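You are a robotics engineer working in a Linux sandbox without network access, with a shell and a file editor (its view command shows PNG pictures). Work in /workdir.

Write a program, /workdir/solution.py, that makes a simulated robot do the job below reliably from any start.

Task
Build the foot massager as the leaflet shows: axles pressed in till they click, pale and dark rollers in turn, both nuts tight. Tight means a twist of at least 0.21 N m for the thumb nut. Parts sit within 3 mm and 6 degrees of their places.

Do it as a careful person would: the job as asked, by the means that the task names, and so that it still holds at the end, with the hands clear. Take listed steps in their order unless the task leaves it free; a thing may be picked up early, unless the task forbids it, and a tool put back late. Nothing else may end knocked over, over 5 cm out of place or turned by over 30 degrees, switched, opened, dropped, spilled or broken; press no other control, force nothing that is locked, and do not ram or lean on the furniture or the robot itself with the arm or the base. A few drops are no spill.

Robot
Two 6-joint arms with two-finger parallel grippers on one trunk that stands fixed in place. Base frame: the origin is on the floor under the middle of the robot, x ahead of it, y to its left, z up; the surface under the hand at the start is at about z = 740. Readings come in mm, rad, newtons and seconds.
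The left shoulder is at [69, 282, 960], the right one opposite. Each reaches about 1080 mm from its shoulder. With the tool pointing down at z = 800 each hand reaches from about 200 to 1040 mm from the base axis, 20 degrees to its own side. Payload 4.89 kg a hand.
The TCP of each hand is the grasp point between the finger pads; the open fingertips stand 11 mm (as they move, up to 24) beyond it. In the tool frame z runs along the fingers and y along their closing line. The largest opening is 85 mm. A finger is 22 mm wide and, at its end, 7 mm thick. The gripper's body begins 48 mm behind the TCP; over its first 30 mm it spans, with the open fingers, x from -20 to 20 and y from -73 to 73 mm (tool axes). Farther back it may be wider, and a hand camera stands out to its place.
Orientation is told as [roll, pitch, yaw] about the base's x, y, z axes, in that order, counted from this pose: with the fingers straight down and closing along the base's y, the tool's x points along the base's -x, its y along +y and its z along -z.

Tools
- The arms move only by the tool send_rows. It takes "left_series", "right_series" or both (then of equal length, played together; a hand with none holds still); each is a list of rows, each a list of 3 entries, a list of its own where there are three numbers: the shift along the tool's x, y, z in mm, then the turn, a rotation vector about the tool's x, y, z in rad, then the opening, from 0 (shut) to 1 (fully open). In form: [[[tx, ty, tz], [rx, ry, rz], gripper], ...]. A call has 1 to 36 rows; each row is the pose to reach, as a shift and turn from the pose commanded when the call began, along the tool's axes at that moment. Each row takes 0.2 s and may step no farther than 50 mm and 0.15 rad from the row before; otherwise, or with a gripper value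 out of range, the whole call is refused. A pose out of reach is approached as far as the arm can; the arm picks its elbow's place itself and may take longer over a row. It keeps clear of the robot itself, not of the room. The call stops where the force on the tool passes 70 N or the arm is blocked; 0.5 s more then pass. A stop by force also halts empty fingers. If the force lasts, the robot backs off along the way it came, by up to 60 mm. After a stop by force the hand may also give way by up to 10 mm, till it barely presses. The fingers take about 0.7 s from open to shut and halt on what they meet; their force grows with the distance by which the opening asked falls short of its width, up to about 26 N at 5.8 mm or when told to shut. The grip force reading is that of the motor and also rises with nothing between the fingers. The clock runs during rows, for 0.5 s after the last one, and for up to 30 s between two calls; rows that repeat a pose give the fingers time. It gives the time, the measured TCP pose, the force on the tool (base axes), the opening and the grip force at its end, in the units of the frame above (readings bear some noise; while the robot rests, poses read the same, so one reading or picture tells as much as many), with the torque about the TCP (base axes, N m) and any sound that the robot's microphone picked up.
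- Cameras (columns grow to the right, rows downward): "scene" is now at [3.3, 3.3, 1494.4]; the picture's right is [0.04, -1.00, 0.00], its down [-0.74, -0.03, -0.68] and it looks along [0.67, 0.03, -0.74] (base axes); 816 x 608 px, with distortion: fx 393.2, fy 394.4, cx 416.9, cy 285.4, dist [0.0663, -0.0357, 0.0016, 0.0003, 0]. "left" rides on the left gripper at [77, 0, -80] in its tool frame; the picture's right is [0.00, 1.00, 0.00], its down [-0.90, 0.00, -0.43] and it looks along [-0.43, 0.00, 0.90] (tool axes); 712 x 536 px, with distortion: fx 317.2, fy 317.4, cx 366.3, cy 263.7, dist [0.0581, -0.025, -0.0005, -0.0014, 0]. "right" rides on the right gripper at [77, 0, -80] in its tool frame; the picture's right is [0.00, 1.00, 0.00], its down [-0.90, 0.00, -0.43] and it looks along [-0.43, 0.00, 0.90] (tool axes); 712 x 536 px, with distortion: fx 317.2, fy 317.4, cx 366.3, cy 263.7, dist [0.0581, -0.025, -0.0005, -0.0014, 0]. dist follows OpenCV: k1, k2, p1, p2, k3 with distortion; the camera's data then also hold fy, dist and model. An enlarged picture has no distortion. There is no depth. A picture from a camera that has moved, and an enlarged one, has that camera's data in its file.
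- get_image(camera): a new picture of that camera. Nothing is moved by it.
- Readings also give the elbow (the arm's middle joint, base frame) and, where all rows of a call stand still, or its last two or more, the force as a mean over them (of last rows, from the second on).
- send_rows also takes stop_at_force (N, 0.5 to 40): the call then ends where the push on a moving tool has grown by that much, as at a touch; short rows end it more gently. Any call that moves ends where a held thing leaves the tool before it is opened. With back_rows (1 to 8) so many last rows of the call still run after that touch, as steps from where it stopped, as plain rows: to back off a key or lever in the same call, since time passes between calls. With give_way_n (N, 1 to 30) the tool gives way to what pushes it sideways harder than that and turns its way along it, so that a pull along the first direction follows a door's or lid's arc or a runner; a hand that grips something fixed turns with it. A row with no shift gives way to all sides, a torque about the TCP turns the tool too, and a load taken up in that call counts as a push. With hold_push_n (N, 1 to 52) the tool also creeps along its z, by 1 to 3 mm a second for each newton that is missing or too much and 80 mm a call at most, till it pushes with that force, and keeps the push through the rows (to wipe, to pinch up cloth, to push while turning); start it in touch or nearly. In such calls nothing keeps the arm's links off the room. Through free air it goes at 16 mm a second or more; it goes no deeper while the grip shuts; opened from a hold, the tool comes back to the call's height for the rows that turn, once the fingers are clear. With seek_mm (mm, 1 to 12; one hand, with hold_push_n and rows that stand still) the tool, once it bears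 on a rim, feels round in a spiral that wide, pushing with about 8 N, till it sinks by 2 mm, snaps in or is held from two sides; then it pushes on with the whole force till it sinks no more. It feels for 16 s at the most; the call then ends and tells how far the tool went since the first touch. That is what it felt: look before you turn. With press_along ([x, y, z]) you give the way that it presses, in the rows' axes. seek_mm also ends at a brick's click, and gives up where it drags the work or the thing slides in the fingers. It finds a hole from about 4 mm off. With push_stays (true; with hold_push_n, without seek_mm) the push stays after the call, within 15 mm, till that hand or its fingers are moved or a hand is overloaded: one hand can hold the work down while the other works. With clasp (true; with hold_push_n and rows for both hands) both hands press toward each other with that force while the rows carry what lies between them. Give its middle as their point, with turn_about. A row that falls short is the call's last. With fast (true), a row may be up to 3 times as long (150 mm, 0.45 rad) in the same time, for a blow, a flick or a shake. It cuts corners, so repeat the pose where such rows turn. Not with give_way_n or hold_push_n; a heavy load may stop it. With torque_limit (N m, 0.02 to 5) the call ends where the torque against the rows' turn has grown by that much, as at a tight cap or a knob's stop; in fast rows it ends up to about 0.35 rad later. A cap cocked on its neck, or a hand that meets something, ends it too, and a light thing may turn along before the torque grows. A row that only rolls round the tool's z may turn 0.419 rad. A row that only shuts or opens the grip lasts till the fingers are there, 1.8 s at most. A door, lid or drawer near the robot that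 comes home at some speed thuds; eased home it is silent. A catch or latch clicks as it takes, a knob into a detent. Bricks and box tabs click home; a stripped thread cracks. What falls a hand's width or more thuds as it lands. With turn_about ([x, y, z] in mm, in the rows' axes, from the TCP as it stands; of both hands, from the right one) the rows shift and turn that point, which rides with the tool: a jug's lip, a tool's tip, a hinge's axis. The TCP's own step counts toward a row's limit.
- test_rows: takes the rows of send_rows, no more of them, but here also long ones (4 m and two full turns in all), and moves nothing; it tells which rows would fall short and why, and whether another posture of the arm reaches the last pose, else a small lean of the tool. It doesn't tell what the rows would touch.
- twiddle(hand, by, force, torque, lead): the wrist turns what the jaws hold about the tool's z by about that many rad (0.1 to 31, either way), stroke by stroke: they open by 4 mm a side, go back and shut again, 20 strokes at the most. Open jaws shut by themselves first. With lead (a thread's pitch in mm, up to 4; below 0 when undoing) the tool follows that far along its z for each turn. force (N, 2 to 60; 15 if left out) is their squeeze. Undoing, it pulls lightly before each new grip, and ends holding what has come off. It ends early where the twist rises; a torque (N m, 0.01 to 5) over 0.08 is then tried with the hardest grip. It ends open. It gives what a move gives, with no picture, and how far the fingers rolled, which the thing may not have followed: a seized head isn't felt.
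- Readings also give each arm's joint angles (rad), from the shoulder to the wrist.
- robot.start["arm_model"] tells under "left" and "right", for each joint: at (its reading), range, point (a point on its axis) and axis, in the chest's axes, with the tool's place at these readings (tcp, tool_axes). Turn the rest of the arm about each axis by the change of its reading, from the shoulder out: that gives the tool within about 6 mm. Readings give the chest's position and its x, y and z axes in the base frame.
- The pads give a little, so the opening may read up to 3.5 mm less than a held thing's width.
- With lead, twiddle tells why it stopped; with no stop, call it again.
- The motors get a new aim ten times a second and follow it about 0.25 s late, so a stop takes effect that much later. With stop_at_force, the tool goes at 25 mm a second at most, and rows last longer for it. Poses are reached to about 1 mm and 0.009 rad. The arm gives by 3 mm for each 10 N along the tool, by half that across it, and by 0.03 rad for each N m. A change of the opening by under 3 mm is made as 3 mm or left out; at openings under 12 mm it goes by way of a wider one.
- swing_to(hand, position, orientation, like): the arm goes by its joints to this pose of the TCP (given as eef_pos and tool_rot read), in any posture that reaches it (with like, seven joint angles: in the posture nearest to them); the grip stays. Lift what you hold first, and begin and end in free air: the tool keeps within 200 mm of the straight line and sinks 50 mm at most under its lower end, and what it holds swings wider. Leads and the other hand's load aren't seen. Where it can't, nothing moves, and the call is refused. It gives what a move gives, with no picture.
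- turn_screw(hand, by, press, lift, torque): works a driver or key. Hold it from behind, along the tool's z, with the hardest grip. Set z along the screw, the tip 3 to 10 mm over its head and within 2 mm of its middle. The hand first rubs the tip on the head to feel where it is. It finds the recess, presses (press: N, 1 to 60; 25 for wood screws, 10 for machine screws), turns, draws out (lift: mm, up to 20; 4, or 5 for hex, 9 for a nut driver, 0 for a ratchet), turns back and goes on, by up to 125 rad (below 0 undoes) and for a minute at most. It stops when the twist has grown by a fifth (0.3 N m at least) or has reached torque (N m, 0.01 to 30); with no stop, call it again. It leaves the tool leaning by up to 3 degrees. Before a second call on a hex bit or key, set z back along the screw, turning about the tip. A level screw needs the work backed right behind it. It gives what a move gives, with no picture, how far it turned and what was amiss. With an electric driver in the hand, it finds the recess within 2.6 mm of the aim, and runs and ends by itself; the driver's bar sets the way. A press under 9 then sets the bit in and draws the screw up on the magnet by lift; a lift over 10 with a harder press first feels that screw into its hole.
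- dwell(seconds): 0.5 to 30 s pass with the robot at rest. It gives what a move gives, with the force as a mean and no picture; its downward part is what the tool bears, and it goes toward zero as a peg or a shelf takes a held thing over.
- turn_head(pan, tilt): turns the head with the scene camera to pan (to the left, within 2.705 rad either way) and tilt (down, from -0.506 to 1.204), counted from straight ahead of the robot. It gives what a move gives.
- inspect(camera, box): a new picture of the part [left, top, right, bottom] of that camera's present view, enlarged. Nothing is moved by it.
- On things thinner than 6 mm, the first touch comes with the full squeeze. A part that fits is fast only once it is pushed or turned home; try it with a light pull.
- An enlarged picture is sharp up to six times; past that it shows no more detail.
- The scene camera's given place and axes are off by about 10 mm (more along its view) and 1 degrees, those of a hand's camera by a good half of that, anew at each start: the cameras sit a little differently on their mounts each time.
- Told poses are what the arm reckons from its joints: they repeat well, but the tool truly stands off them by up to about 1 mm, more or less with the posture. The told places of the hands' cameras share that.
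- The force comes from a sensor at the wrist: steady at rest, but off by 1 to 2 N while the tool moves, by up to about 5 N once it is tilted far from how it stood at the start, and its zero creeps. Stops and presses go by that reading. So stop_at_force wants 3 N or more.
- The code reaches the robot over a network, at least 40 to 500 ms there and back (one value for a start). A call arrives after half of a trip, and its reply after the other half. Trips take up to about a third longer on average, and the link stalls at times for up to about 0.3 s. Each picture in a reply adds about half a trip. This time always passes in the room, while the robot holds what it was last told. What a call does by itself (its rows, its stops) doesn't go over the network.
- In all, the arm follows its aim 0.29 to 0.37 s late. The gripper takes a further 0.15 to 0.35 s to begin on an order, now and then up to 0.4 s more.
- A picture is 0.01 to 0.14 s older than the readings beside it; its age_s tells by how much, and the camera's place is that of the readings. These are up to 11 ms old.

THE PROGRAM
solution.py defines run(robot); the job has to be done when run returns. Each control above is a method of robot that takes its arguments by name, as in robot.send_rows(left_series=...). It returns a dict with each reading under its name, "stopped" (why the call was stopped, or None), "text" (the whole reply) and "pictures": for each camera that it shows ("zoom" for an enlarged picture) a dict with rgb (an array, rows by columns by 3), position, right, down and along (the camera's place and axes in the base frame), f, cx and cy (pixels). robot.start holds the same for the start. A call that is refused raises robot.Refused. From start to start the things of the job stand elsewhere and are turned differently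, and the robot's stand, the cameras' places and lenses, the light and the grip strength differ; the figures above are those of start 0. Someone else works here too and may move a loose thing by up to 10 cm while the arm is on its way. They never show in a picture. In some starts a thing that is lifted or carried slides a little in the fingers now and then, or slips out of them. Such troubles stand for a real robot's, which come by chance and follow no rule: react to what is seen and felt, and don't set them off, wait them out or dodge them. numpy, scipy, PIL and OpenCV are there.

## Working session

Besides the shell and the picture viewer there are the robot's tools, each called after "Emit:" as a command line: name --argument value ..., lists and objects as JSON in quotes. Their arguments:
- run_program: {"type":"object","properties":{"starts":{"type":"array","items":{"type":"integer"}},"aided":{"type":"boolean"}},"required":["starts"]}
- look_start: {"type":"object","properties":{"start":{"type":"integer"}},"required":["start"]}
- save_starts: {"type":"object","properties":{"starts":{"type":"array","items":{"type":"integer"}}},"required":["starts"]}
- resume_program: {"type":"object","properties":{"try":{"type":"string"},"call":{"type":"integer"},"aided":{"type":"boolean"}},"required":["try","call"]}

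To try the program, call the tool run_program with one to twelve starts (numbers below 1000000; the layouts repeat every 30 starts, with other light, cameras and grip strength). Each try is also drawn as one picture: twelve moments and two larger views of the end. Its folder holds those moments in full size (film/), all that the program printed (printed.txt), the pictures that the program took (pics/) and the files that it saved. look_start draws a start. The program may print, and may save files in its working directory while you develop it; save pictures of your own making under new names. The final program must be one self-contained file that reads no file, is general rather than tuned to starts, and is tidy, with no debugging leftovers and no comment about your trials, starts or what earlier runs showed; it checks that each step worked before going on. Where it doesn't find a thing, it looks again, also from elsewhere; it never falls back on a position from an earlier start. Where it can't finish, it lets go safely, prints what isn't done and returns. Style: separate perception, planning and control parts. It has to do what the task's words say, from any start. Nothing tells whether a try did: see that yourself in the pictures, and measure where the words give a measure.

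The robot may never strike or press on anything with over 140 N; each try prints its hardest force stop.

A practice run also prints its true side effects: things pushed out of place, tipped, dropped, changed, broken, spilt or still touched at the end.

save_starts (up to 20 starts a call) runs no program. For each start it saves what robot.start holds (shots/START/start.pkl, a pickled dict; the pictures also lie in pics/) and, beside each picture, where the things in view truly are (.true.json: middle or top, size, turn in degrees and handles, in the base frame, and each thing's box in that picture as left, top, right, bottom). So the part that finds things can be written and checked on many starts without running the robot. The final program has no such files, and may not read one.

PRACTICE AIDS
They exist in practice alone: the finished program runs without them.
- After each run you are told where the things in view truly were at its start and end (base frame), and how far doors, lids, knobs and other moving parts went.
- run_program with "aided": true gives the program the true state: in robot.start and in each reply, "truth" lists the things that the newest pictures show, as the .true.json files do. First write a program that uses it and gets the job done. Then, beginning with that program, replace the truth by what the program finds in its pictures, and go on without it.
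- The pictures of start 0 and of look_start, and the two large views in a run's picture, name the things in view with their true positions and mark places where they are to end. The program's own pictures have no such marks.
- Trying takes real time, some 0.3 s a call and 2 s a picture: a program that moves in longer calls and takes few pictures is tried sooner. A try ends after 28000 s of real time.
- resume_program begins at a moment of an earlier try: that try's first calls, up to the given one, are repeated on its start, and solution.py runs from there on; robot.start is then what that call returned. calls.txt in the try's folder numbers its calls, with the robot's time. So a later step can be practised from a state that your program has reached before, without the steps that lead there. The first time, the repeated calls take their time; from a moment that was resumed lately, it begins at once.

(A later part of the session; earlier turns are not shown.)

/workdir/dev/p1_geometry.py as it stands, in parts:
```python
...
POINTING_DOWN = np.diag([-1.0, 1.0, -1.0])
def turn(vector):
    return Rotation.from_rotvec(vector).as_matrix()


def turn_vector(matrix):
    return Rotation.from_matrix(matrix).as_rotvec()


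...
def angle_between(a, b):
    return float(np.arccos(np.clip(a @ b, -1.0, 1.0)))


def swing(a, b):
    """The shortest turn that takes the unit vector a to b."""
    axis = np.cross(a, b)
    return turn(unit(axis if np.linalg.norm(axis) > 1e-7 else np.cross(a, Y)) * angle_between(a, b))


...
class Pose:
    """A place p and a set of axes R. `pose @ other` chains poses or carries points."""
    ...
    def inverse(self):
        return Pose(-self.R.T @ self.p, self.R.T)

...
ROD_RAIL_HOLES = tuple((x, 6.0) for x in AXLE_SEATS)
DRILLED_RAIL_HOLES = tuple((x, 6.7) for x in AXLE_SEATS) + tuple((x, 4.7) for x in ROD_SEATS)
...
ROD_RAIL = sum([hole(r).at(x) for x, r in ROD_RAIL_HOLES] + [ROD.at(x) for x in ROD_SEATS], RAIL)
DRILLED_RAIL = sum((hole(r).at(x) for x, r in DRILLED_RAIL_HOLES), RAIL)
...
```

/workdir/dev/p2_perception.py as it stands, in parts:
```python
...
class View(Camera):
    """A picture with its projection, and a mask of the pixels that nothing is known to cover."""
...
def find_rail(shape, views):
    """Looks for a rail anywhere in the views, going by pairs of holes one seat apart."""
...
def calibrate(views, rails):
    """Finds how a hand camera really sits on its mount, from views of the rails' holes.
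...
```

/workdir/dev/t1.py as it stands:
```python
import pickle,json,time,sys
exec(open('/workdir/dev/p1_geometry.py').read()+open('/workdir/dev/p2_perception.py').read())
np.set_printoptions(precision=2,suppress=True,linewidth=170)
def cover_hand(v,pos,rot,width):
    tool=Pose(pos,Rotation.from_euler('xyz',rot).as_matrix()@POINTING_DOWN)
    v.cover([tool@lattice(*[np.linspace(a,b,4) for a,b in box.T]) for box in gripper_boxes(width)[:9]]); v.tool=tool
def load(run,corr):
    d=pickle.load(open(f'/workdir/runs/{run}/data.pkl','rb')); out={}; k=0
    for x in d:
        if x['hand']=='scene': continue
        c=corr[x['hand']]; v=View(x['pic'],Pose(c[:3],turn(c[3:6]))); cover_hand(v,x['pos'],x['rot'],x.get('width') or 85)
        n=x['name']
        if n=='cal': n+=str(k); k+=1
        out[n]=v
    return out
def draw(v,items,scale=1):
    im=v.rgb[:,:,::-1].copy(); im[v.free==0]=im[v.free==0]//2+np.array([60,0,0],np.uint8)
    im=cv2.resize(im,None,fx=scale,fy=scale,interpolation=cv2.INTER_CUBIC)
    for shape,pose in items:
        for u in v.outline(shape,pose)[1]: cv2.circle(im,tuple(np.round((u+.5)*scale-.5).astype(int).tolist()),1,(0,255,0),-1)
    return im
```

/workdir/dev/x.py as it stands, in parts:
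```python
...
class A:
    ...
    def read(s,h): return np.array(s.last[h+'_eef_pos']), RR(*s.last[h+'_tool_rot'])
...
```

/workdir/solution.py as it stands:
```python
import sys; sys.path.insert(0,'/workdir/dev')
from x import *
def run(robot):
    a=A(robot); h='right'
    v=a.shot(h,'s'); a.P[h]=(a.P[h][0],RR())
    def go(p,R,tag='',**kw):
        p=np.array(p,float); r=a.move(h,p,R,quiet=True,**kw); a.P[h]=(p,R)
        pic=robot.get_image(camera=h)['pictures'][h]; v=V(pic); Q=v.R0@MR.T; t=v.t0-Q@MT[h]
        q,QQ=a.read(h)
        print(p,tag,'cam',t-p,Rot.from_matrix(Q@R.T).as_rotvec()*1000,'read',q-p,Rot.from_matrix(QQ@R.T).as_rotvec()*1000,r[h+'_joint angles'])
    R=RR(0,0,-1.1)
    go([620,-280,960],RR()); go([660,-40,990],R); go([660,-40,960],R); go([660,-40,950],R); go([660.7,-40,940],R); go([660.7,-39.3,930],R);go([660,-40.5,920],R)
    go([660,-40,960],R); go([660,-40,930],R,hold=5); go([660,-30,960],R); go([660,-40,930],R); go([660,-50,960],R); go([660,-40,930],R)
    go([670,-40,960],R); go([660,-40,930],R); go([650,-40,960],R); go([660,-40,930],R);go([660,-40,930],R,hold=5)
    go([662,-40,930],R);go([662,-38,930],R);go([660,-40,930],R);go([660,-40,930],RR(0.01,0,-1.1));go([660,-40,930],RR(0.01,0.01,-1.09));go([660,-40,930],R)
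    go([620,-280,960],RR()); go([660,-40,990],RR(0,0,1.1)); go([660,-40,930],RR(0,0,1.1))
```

View /workdir/start0/pics/000_scene.png

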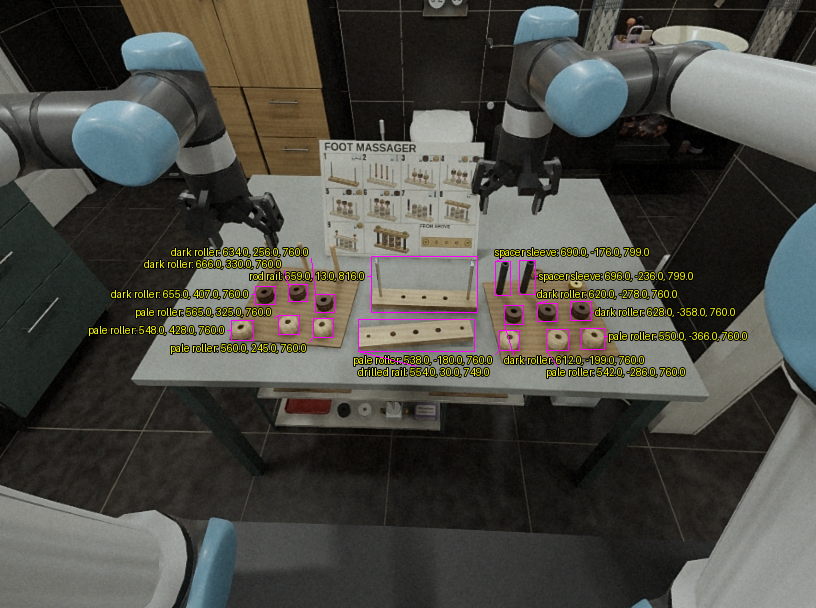

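```bash
cd /workdir; python3 - <<'E'
import pickle,glob
for r in sorted(glob.glob('runs/00*/data.pkl')):
    d=pickle.load(open(r,'rb')); print(r,[(x['name'],x['hand'][0],None if x['pos'] is None else [round(v) for v in x['pos']]) for x in d])
E
cat shots/0/pics/000_scene.true.json | head -c 2500; cat montage.py; ls shots/0 shots/0/pics; ls runs/007_start0
```

```text
runs/003_start0/data.pkl [('cal0', 'r', [640, 0, 1000]), ('cal1', 'r', [640, 0, 930]), ('cal2', 'r', [560, 0, 930]), ('cal3', 'r', [599, 20, 950]), ('cal4', 'r', [600, 20, 950]), ('cal5', 'r', [600, 19, 950]), ('cal6', 'r', [600, 20, 950]), ('cal7', 'r', [599, 20, 950]), ('nuts', 'r', [740, -300, 930]), ('nuts2', 'r', [740, -330, 880]), ('sleeves', 'r', [760, -200, 900]), ('rollers', 'r', [639, -280, 859]), ('axles', 'l', [780, 330, 949]), ('axles2', 'l', [700, 330, 930]), ('axles3', 'l', [640, 331, 931]), ('closed', 'l', [640, 330, 999]), ('half', 'l', [639, 230, 1000]), ('hand', 's', None), ('handz', 's', None)]
runs/004_start0/data.pkl [('cal', 'r', [640, 21, 940]), ('cal', 'r', [600, 19, 950]), ('cal', 'r', [600, 20, 971]), ('cal', 'r', [600, 20, 950]), ('pale', 'r', [619, -287, 830]), ('palez', 'r', [619, -287, 830]), ('pale_s', 'r', [542, -286, 810]), ('pale_sz', 'r', [542, -286, 810]), ('dark', 'r', [620, -278, 810]), ('darkz', 'r', [620, -278, 810]), ('nut', 'r', [709, -364, 805]), ('nutz', 'r', [709, -364, 805]), ('sleeve', 'r', [695, -236, 885]), ('sleevez', 'r', [695, -236, 885]), ('rod', 'r', [657, -96, 925]), ('rodz', 'r', [657, -96, 925]), ('prec[0.3, 0, 0]', 'r', [657, -96, 925]), ('prec[0, 0.3, 0]', 'r', [657, -96, 925]), ('prec[-1, 0, 0]', 'r', [657, -96, 925]), ('prec[0, -1, 0.5]', 'r', [657, -96, 925]), ('prec[0, 0, 30]', 'r', [656, -97, 956]), ('prec[0, 0, -30]', 'r', [656, -97, 926]),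 ('prec[0, 20, 0]', 'r', [656, -77, 925]), ('cal', 'l', [642, 19, 940]), ('cal', 'l', [600, 21, 950]), ('cal', 'l', [601, 19, 970]), ('cal', 'l', [600, 20, 950]), ('ax0', 'l', [701, 331, 960]), ('ax1', 'l', [790, 331, 960]), ('ax2', 'l', [700, 250, 930]), ('ax2z', 'l', [700, 250, 930]), ('ax2zz', 'l', [700, 250, 930])]
runs/005_start0/data.pkl [('s', 'l', [700, 250, 930]), ('pre', 'l', [717, 235, 910]), ('gripped', 'l', [718, 235, 860]), ('held', 'l', [717, 235, 935]), ('heldz', 'l', [717, 235, 935]), ('held2', 'l', [621, 150, 1000]), ('side', 'r', [421, 130, 899]), ('sidez', 'r', [421, 130, 899]), ('above', 'l', [660, 65, 940]), ('above2', 'l', [660, 65, 880]), ('above2z', 'l', [660, 65, 880]), ('in', 'l', [660, 64, 859])]
runs/006_start0/data.pkl [('after', 'l', [659, 65, 898]), ('afterz', 'l', [659, 65, 898]), ('afterz2', 'l', [659, 65, 898]), ('after2', 'l', [619, 4, 898]), ('after2z', 'l', [619, 4, 898]), ('pre', 'l', [560, 246, 810]), ('held', 'l', [560, 245, 930]), ('above', 'l', [661, 65, 915]), ('above2', 'l', [660, 64, 903]), ('low', 'l', [660, 64, 896]), ('released', 'l', [660, 64, 896]), ('up', 'l', [660, 65, 915])]
{"time_s": 0.0, "things": [{"name": "rod rail", "centre": [659.0, 13.0, 816.0], "size": [260.0, 52.0, 152.0], "yaw": -91.0, "tilt": 0, "foot_top_z": [740.0, 892.0], "box": [371, 256, 477, 312]}, {"name": "pale roller", "centre": [548.0, 428.0, 760.0], "size": [42.0, 40.0, 24.0], "yaw": -105.0, "tilt": 0, "foot_top_z": [748.0, 772.0], "box": [231, 320, 253, 340]}, {"name": "dark roller", "centre": [612.0, -199.0, 760.0], "size": [42.0, 40.0, 24.0], "yaw": -84.0, "tilt": 0, "foot_top_z": [748.0, 772.0], "box": [504, 305, 523, 324]}, {"name": "pale roller", "centre": [538.0, -180.0, 760.0], "size": [42.0, 40.0, 24.0], "yaw": -146.0, "tilt": 0, "foot_top_z":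 [748.0, 772.0], "box": [499, 330, 519, 350]}, {"name": "dark roller", "centre": [655.0, 407.0, 760.0], "size": [42.0, 40.0, 24.0], "yaw": 12.0, "tilt": 0, "foot_top_z": [748.0, 772.0], "box": [255, 286, 275, 304]}, {"name": "pale roller", "centre": [565.0, 325.0, 760.0], "size": [42.0, 40.0, 24.0], "yaw": -94.0, "tilt": 0, "foot_top_z": [748.0, 772.0], "box": [278, 315, 299, 334]}, {"name": "dark roller", "centre": [620.0, -278.0, 760.0], "size": [42.0, 40.0, 24.0], "yaw": -84.0, "tilt": 0, "foot_top_z": [748.0, 772.0], "box": [537, 303, 557, 321]}, {"name": "pale roller", "centre": [542.0, -286.0, 760.0], "size": [42.0, 40.0, 24.0], "yaw": -84.0, "tilt": 0, "foot_top_z": [748.0, 772.0], "box": [546, 329, 568, 350]}, {"name": "dark roller", "centre": [666.0, 330.0, 760.0], "size": [42.0, 40.0, 24.0], "yaw": -99.0, "tilt": 0, "foot_top_z": [748.0, 772.0], "box": [288, 284, 307, 301]}, {"name": "pale roller", "centre": [560.0, 245.0, 760.0], "size": [42.0, 40.0, 24.0], "yaw": -94.0, "tilt": 0, "foot_top_z": [748.0, 772.0], "box": [313, 318, 333, 337]}, {"name": "dark roller", "centre": [628.0, -358.0, 760.0], "size": [42.0, 40.0, 24.0], "yaw": -84.0, "tilt": 0, "foot_top_z": [748.0, 772.0], "box": [570, 301, 591, 320]}, {"name": "pale roller", "centre": [550.0, -366.0, 760.0], "size": [42.0, 40.0, 24.0], "yaw": -84.0, "tilt": 0, "foot_top_z": [748.0, 772.0], "box": [581, 328, 604, 349]}, {"name": "dark roller", "centre": [634.0, 256.0, 760.0], "size": [42.0, 40.0, 24.0], "yaw": 5.0, "tilt": 0, "foot_top_z": [748.0, 772.0], "box": [315, 294, 334, 312]}, {"name": "spacer sleeve", "centre": [690.0, -176.0, 799.0], "size": [18.0, 17.0, 102.0], "yaw": -84.0, "tilt": 0, "foot_top_z": [748.0, 850.0], "box": [495, 261, 510, 295]}, {"name": "spacer sleeve", "centre": [696.0, -236.0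, 799.0], "size": [18.0, 17.0, 102.0import cv2, numpy as np, sys
def montage(files, out, cols, scale=1.0, crop=None):
    ims=[]
    for f in files:
        im=cv2.imread(f) if isinstance(f,str) else f
        if crop: im=im[crop[1]:crop[3],crop[0]:crop[2]]
        ims.append(cv2.resize(im,None,fx=scale,fy=scale,interpolation=cv2.INTER_AREA if scale<1 else cv2.INTER_CUBIC))
    h=max(i.shape[0] for i in ims); w=max(i.shape[1] for i in ims)
    rows=(len(ims)+cols-1)//cols
    M=np.zeros((rows*h,cols*w,3),np.uint8)
    for k,i in enumerate(ims):
        M[(k//cols)*h:(k//cols)*h+i.shape[0],(k%cols)*w:(k%cols)*w+i.shape[1]]=i
    cv2.imwrite(out,M)
shots/0:
pics
start.pkl

shots/0/pics:
000_left.json
000_left.png
000_left.true.json
000_right.json
000_right.png
000_right.true.json
000_scene.json
000_scene.png
000_scene.true.json
calls.txt
film
film.png
pics
printed.txt
solution.py
```

```bash
cd /workdir; python3 - <<'E'
import json,numpy as np
for i in range(12):
    T=json.load(open(f'shots/{i}/pics/000_scene.true.json'))['things']
    D={t['name']:t for t in T}
    a,b=np.array(D['rod rail']['centre'][:2]),np.array(D['drilled rail']['centre'][:2]); c=(a+b)/2
    P=np.array([t['centre'][:2] for t in T if 'rail' not in t['name']])-c
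    L=P[P[:,1]>0];R=P[P[:,1]<0]
    print(i,a,D['rod rail']['yaw'],b,D['drilled rail']['yaw'],'L',L.min(0),L.max(0),'R',R.min(0),R.max(0),len(T))
E
cat runs/006_start0/printed.txt | cut -c1-330 | head -50; cat runs/006_start0/calls.txt | head -5
```

```text
0 [659.  13.] -91.0 [554.  30.] -82.0 L [-58.5 223.5] [ 59.5 406.5] R [ -68.5 -387.5] [  89.5 -197.5] 16
1 [672. 132.] -92.0 [527. 127.] -72.0 L [-48.5 213.5] [ 66.5 396.5] R [ -66.5 -396.5] [ 103.5 -189.5] 16
2 [772. -60.] -60.0 [604. -68.] -103.0 L [-71. 218.] [ 16. 395.] R [-116. -379.] [  72. -206.] 16
3 [671.  29.] 69.0 [526.  19.] -94.0 L [-39.5 214. ] [ 62.5 396. ] R [ -76.5 -369. ] [ 111.5 -180. ] 16
4 [693. -68.] 120.0 [538. -43.] -97.0 L [-84.5 202.5] [ 45.5 381.5] R [ -92.5 -409.5] [ 139.5 -211.5] 16
5 [700.  20.] -70.0 [566.  38.] -93.0 L [-80. 217.] [ 13. 402.] R [ -87. -374.] [  77. -199.] 16
6 [753.  19.] 135.0 [579. -30.] -96.0 L [-89.  182.5] [ 17.  377.5] R [ -64.  -389.5] [  94.  -214.5] 16
7 [672. -36.] -87.0 [545. -42.] 65.0 L [-63.5 227. ] [ 39.5 407. ] R [ -82.5 -346. ] [ 168.5 -181. ] 16
8 [704.  18.] -110.0 [548.  23.] -89.0 L [-65.  230.5] [ 34.  412.5] R [-105.  -366.5] [  64.  -192.5] 16
9 [648.  28.] -91.0 [570.  13.] -88.0 L [-73.  216.5] [ 22.  382.5] R [ -69.  -354.5] [ 156.  -179.5] 16
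10 [688. -11.] 96.0 [600. -28.] -87.0 L [-55.  230.5] [ 25.  398.5] R [ -49.  -404.5] [ 181.  -200.5] 16
11 [681.  84.] -95.0 [582.  66.] -92.0 L [-56.5 214. ] [ 81.5 402. ] R [ -56.5 -383. ] [ 133.5 -195. ] 16
start left t 99.4 pos [659.9, 64.4, 858.8] rot [-0.002, 0.003, 1.201] F [-0.9, 0.9, 15.6] M [0.09, -0.04, 0.01] w 11.8 26.1  {'left_mean force': [-1.06, 1.24, 15.09], 'arm_model': {'left': {'at': [-0.06283, -0.08255, 0.0, 1.87728, 1.79577, 1.5708, -0.06336], 'range': [[-2.96706, 2.96706], [-1.65806, 1.95477], [0.0, 0.0], [0.0349
move left t 100.7 pos [659.8, 64.3, 858.0] rot [-0.002, 0.003, 1.201] F [-1.8, 1.5, 15.8] M [0.1, 0.0, 0.01] w 11.8 25.7  {'left_mean force': [-1.84, 1.49, 15.71], 'heard': 'snap'}
move left t 102.0 pos [659.9, 64.3, 858.0] rot [-0.002, 0.003, 1.201] F [-2.3, 2.0, 19.6] M [0.12, 0.04, 0.01] w 11.8 25.4  {'left_mean force': [-2.88, 1.84, 19.09]}
move left t 103.3 pos [660.2, 64.2, 857.8] rot [0.0, 0.005, 1.201] F [-4.5, 2.0, 21.5] M [0.09, 0.07, 0.03] w 11.8 25.6  {'left_mean force': [-4.49, 2.08, 21.54]}
move left t 104.6 pos [659.8, 64.0, 855.3] rot [-0.002, 0.005, 1.201] F [-2.5, 1.6, 19.1] M [0.07, 0.0, 0.02] w 11.8 26.3  {'left_mean force': [-2.47, 1.61, 18.94]}
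move left t 105.9 pos [660.2, 63.9, 855.2] rot [0.0, 0.005, 1.201] F [-4.5, 2.2, 22.0] M [0.08, 0.08, 0.02] w 11.8 26.1  {'left_mean force': [-4.62, 2.14, 22.15]}
move left t 107.2 pos [659.8, 64.0, 851.4] rot [-0.002, 0.005, 1.201] F [-1.5, 1.7, 18.2] M [0.03, 0.03, 0.03] w 11.8 26.0  {'left_mean force': [-1.53, 1.51, 18.29]}
move left t 108.5 pos [659.8, 64.0, 851.4] rot [-0.002, 0.005, 1.201] F [-1.5, 1.5, 19.4] M [0.04, 0.02, 0.01] w 11.8 26.2  {'left_mean force': [-2.32, 0.7, 19.76]}
move left t 109.8 pos [659.8, 64.1, 849.3] rot [-0.004, 0.005, 1.201] F [-1.2, -0.1, 19.7] M [-0.02, -0.02, 0.03] w 11.8 25.7  {'left_mean force': [-1.36, 0.36, 19.95]}
move left t 111.1 pos [660.1, 63.8, 849.2] rot [0.0, 0.005, 1.201] F [-3.9, 1.9, 21.7] M [0.0, 0.04, 0.03] w 11.8 25.9  {'left_mean force': [-3.79, 1.88, 21.8]}
move left t 112.4 pos [660.1, 63.9, 847.1] rot [-0.003, 0.007, 1.201] F [-1.5, 0.6, 21.1] M [-0.12, 0.04, 0.04] w 11.8 26.0  {'left_mean force': [-1.51, 1.03, 20.45]}
move left t 113.6 pos [660.0, 63.8, 845.2] rot [-0.004, 0.005, 1.2] F [-1.0, 1.6, 19.6] M [0.02, 0.07, 0.03] w 11.8 25.9  {'left_mean force': [-1.21, 1.56, 20.01]}
move left t 114.9 pos [660.0, 63.9, 844.0] rot [-0.003, 0.007, 1.201] F [-1.4, 0.3, 20.7] M [-0.02, 0.06, 0.05] w 11.8 25.7  {'left_mean force': [-1.48, 0.2, 20.98]}
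move left t 116.0 pos [659.8, 63.8, 844.0] rot [-0.003, 0.004, 1.201] F [0.7, 0.9, 9.0] M [0.0, -0.09, 0.03] w 11.8 25.6  
move left t 117.1 pos [659.6, 64.7, 843.9] rot [0.0, 0.005, 1.201] F [-0.1, 0.0, 1.0] M [-0.04, -0.12, 0.02] w 11.8 25.9  
move left t 118.2 pos [659.5, 64.8, 845.9] rot [0.005, 0.003, 1.199] F [-0.5, 0.0, -2.2] M [0.11, -0.1, -0.02] w 11.8 25.4  
move left t 119.5 pos [659.7, 64.7, 847.1] rot [0.004, 0.003, 1.199] F [0.1, 0.1, 0.2] M [0.0, -0.02, -0.01] w 29.6 0.2  {'left_mean force': [-0.17, 0.03, -0.57]}
move left t 120.8 pos [659.3, 64.8, 897.8] rot [0.004, 0.003, 1.199] F [-0.1, -0.2, 0.0] M [0.03, -0.03, -0.01] w 29.6 0.1  
  shot after cam-tcp minus believed [-0.91  0.57 -6.36] [ 2.2   6.89 -1.66] read [ 0.31 -0.17  0.36]
  shot afterz cam-tcp minus believed [-0.01  0.01  0.  ] [0.08 0.09 0.01] read [ 0.32 -0.17  0.36]
  shot afterz2 cam-tcp minus believed [-0.01  0.   -0.1 ] [0.02 0.09 0.02] read [ 0.33 -0.17  0.46]
move left t 122.7 pos [619.4, 4.1, 897.5] rot [0.004, 0.002, 1.199] F [-0.1, 0.6, 0.2] M [-0.08, -0.02, 0.0] w 29.6 0.0  
  shot after2 cam-tcp minus believed [ 0.01 -0.58  0.02] [ 0.38  0.15 -0.29] read [ 0.42 -0.3   0.14]
  shot after2z cam-tcp minus believed [-0.01  0.08 -0.02] [-0.24  0.19 -0.11] read [ 0.43 -0.37  0.16]
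move left t 131.1 pos [490.4, 229.7, 751.3] rot [0.0, -0.005, -0.002] F [-0.2, 0.0, 1.6] M [-0.02, -0.09, 0.02] w 85.1 0.1 stopped in row 13 (left hand): the force on the tool changed by as much as was asked; the commanded pose now lies on the row's line, as far along as the tool got 
move left t 132.4 pos [490.3, 229.8, 753.4] rot [0.001, -0.005, -0.002] F [0.1, -0.2, 0.3] M [0.02, -0.01, -0.01] w 85.1 0.1  {'left_mean force': [-0.07, 0.07, 0.61]}
move left t 136.3 pos [489.9, 229.9, 758.2] rot [0.0, 0.004, 0.007] F [0.0, 0.0, 0.8] M [0.0, -0.02, 0.01] w 64.4 0.1 stopped in row 9 (left hand): the force on the tool changed by as much as was asked; the commanded pose now lies on the row's line, as far along as the tool got 
move left t 137.6 pos [490.1, 229.8, 760.3] rot [0.002, 0.004, 0.007] F [-0.5, 0.2, 0.2] M [-0.02, -0.09, 0.0] w 64.4 0.1  {'left_mean force': [-0.47, 0.25, 0.27]}
move left t 141.2 pos [489.7, 229.9, 760.8] rot [0.001, -0.003, -0.005] F [0.2, 0.5, 1.2] M [-0.05, -0.02, 0.02] w 53.3 0.1 stopped in row 8 (left hand): the force on the tool changed by as much as was asked; the commanded pose now lies on the row's line, as far along as the tool got 
move left t 142.5 pos [489.7, 229.9, 763.2] rot [0.001, -0.003, -0.005] F [-0.3, -0.3, 0.4] M [0.05, -0.06, 0.01] w 53.3 0.0  {'left_mean force': [-0.32, -0.11, 0.45]}
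move left t 145.9 pos [489.7, 229.8, 763.0] rot [0.002, 0.004, 0.003] F [-0.3, 0.1, 2.1] M [0.01, -0.04, 0.01] w 40.3 0.1 stopped in row 7 (left hand): the force on the tool changed by as much as was asked; the commanded pose now lies on the row's line, as far along as the tool got 
move left t 147.2 pos [490.7, 229.7, 765.2] rot [0.002, 0.004, 0.003] F [-0.2, -0.2, 0.6] M [0.03, -0.04, 0.01] w 40.3 0.0  {'left_mean force': [-0.28, 0.06, 0.56]}
move left t 150.5 pos [491.0, 230.6, 764.0] rot [-0.007, -0.005, -0.005] F [0.1, 0.0, 1.1] M [0.01, -0.04, 0.01] w 29.2 0.0 stopped in row 6 (left hand): the force on the tool changed by as much as was asked; the commanded pose now lies on the row's line, as far along as the tool got 
move left t 151.8 pos [490.7, 230.8, 766.4] rot [-0.007, -0.005, -0.005] F [0.1, 0.3, 0.3] M [-0.02, -0.01, 0.0] w 29.2 0.1  {'left_mean force': [0.0, 0.11, 0.3]}
move left t 155.1 pos [489.6, 229.5, 764.4] rot [0.002, 0.005, 0.003] F [-0.2, -0.1, 0.8] M [0.0, -0.08, 0.0] w 0.0 18.5 stopped in row 6 (left hand): the force on the tool changed by as much as was asked; the commanded pose now lies on the row's line, as far along as the tool got 
move left t 156.4 pos [489.7, 229.7, 766.3] rot [0.002, 0.004, 0.003] F [-0.2, 0.3, 0.8] M [-0.04, -0.05, -0.02] w 0.0 18.9  {'left_mean force': [-0.19, 0.23, 0.55]}
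move left t 157.6 pos [489.6, 230.7, 830.0] rot [0.0, 0.0, 0.004] F [-0.2, 0.1, 0.3] M [-0.01, -0.07, -0.01] w 59.2 0.0  
move left t 158.9 pos [560.1, 245.8, 810.0] rot [0.0, 0.002, 0.004] F [-0.6, -0.3, 0.5] M [0.04, -0.09, -0.01] w 59.2 0.1  
  shot pre cam-tcp minus believed [-0.68  0.71 -0.17] [0.23 2.25 2.47] read [0.78 0.09 0.17]
move left t 160.2 pos [560.1, 244.6, 775.2] rot [0.0, -0.009, -0.005] F [-0.3, 0.1, 0.6] M [-0.01, -0.06, 0.0] w 59.2 0.0  
move left t 162.3 pos [560.2, 244.5, 775.3] rot [0.0, -0.009, -0.005] F [-0.2, 0.1, 0.4] M [-0.01, -0.05, 0.01] w 42.2 25.9  {'left_mean force': [-0.29, 0.1, 0.59]}
move left t 164.0 pos [559.5, 244.6, 930.5] rot [0.0, -0.007, -0.005] F [0.1, -0.2, 0.1] M [0.04, -0.01, 0.0] w 42.2 25.7  
  shot held cam-tcp minus believed [-0.38 -0.11 -0.48] [ 0.42  0.33 -0.7 ] read [0.38 0.11 0.48]
move left t 166.6 pos [660.7, 65.3, 915.2] rot [0.002, 0.006, 1.103] F [-0.7, 0.3, 0.1] M [-0.05, -0.12, -0.01] w 42.2 26.2  
  shot above cam-tcp minus believed [-0.31  0.39  0.11] [0.   0.86 0.48] read [ 0.31 -0.39 -0.11]
move left t 167.9 pos [659.6, 64.4, 903.1] rot [-0.002, -0.007, 1.103] F [0.1, 0.6, 0.1] M [-0.08, 0.0, 0.0] w 42.2 25.8  
  shot above2 cam-tcp minus believed [-0.04 -0.34  0.04] [ 4.81 -3.2   2.75] read [ 0.29 -0.2   0.06]
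move left t 169.4 pos [659.7, 64.5, 895.6] rot [-0.002, -0.007, 1.103] F [-0.4, 0.5, 0.7] M [0.01, -0.05, 0.01] w 42.2 25.6 stopped in row 4 (left hand): the force on the tool changed by as much as was asked; the commanded pose now lies on the row's line, as far along as the tool got 
  shot low cam-tcp minus believed [-0.32  0.41  0.14] [-0.37  2.28 -0.36] read [ 0.32 -0.41 -0.14]
move left t 170.8 pos [659.7, 64.5, 895.7] rot [-0.002, -0.007, 1.103] F [-0.4, 0.2, 0.7] M [-0.02, -0.06, 0.02] w 50.0 0.1  {'left_mean force': [-0.28, 0.22, 0.47], 'heard': 'thud'}
1 1.9 s send_rows
2 4.0 s send_rows
3 4.1 s get_image
4 6.9 s send_rows
5 7.0 s get_image
```

```bash
cd /workdir; cat > dev/survey.py <<'E'
import pickle
exec(open('/workdir/dev/t1.py').read())
def tool_axes(yaw, axis=-Z):
    return swing(-Z, axis) @ turn(Z * yaw) @ POINTING_DOWN
def yaw_of(axes):
    return Pose(R=swing(axes[:, 2], -Z) @ axes @ POINTING_DOWN).heading
def line(start, end):
    first, last = yaw_of(start.R), yaw_of(end.R)
    count = int(np.ceil(max(np.linalg.norm(end.p - start.p) / 45, (abs(last - first) + angle_between(start.axis, end.axis)) / 0.13, 1)))
    tilt = turn_vector(swing(start.axis, end.axis))
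    return [Pose(start.p + t * (end.p - start.p), tool_axes(first + t * (last - first), turn(t * tilt) @ start.axis)) for t in np.arange(1, count + 1) / count]
DATA=[]
class Arm:
    def __init__(s,robot,side):
        s.robot,s.side,s.reply=robot,side,robot.start; s.aim=s.measured
    @property
    def measured(s): return Pose(s.reply[s.side+'_eef_pos'],Rotation.from_euler('xyz',s.reply[s.side+'_tool_rot']).as_matrix()@POINTING_DOWN)
    def move(s,end):
        poses=line(s.aim,end)+[end]
        for k in range(0,len(poses),20):
            ch=poses[k:k+20]
            rows=[[(s.aim.inverse()@p).p.tolist(),turn_vector((s.aim.inverse()@p).R).tolist(),1.0] for p in ch]
            s.reply=s.robot.send_rows(**{s.side+'_series':rows}); s.aim=ch[-1]
            if s.reply['stopped']: print('STOP',s.reply['stopped'])
    def look(s,name):
        pic=s.robot.get_image(camera=s.side)['pictures'][s.side]
        DATA.append(dict(name=name,hand=s.side,pic=pic,pos=s.reply[s.side+'_eef_pos'],rot=s.reply[s.side+'_tool_rot'],width=85,aim=(s.aim.p,s.aim.R)))
        v=View(pic); cover_hand(v,s.reply[s.side+'_eef_pos'],s.reply[s.side+'_tool_rot'],85); return v
def run(robot):
    s=robot.start; vs=[]
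    for h in ('left','right'):
        v=View(s['pictures'][h]); cover_hand(v,s[h+'_eef_pos'],s[h+'_tool_rot'],85); vs.append(v)
    rails=[(sh,ho,find_rail(sh,vs).pose) for sh,ho in ((ROD_RAIL,ROD_RAIL_HOLES),(DRILLED_RAIL,DRILLED_RAIL_HOLES))]
    c=(rails[0][2].p+rails[1][2].p)/2*(1,1,0)
    arms={h:Arm(robot,h) for h in ('left','right')}; C={}
    for h,sg in (('right',-1),('left',1)): arms[h].move(Pose([450,c[1]+sg*480,1050],tool_axes(0)))
    for h,sg in (('right',-1),('left',1)):
        a=arms[h]; V=[]
        for d,R in (((40,0,950),tool_axes(0)),((0,0,950),tool_axes(1.2)),((0,0,970),tool_axes(0,turn(Y*0.35)@-Z)),((0,0,950),tool_axes(-1.2))):
            a.move(Pose(c+d,R)); V.append(a.look('cal'))
        co,P,e=calibrate(V,rails); print(h,co.p,turn_vector(co.R)*1000,[(p.p,np.degrees(p.heading)) for p in P],e); C[h]=np.r_[co.p,turn_vector(co.R)]
        for n,d,yaw in (('A',(0,170,1000),0),('D',(-60,310,980),0),('B',(0,450,1000),0),('E',(130,460,1000),-0.9),('C',(140,320,1020),0)):
            a.move(Pose(c+np.array(d)*(1,sg,1),tool_axes(sg*yaw))); a.look(h[0]+n)
        a.move(Pose([450,c[1]+sg*480,1050],tool_axes(0)))
    pickle.dump(DATA,open('data.pkl','wb')); pickle.dump((C,[(p.p,p.R) for p in P]),open('corr.pkl','wb'))
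E
cp dev/survey.py solution.py
```

```text
(no output)
```

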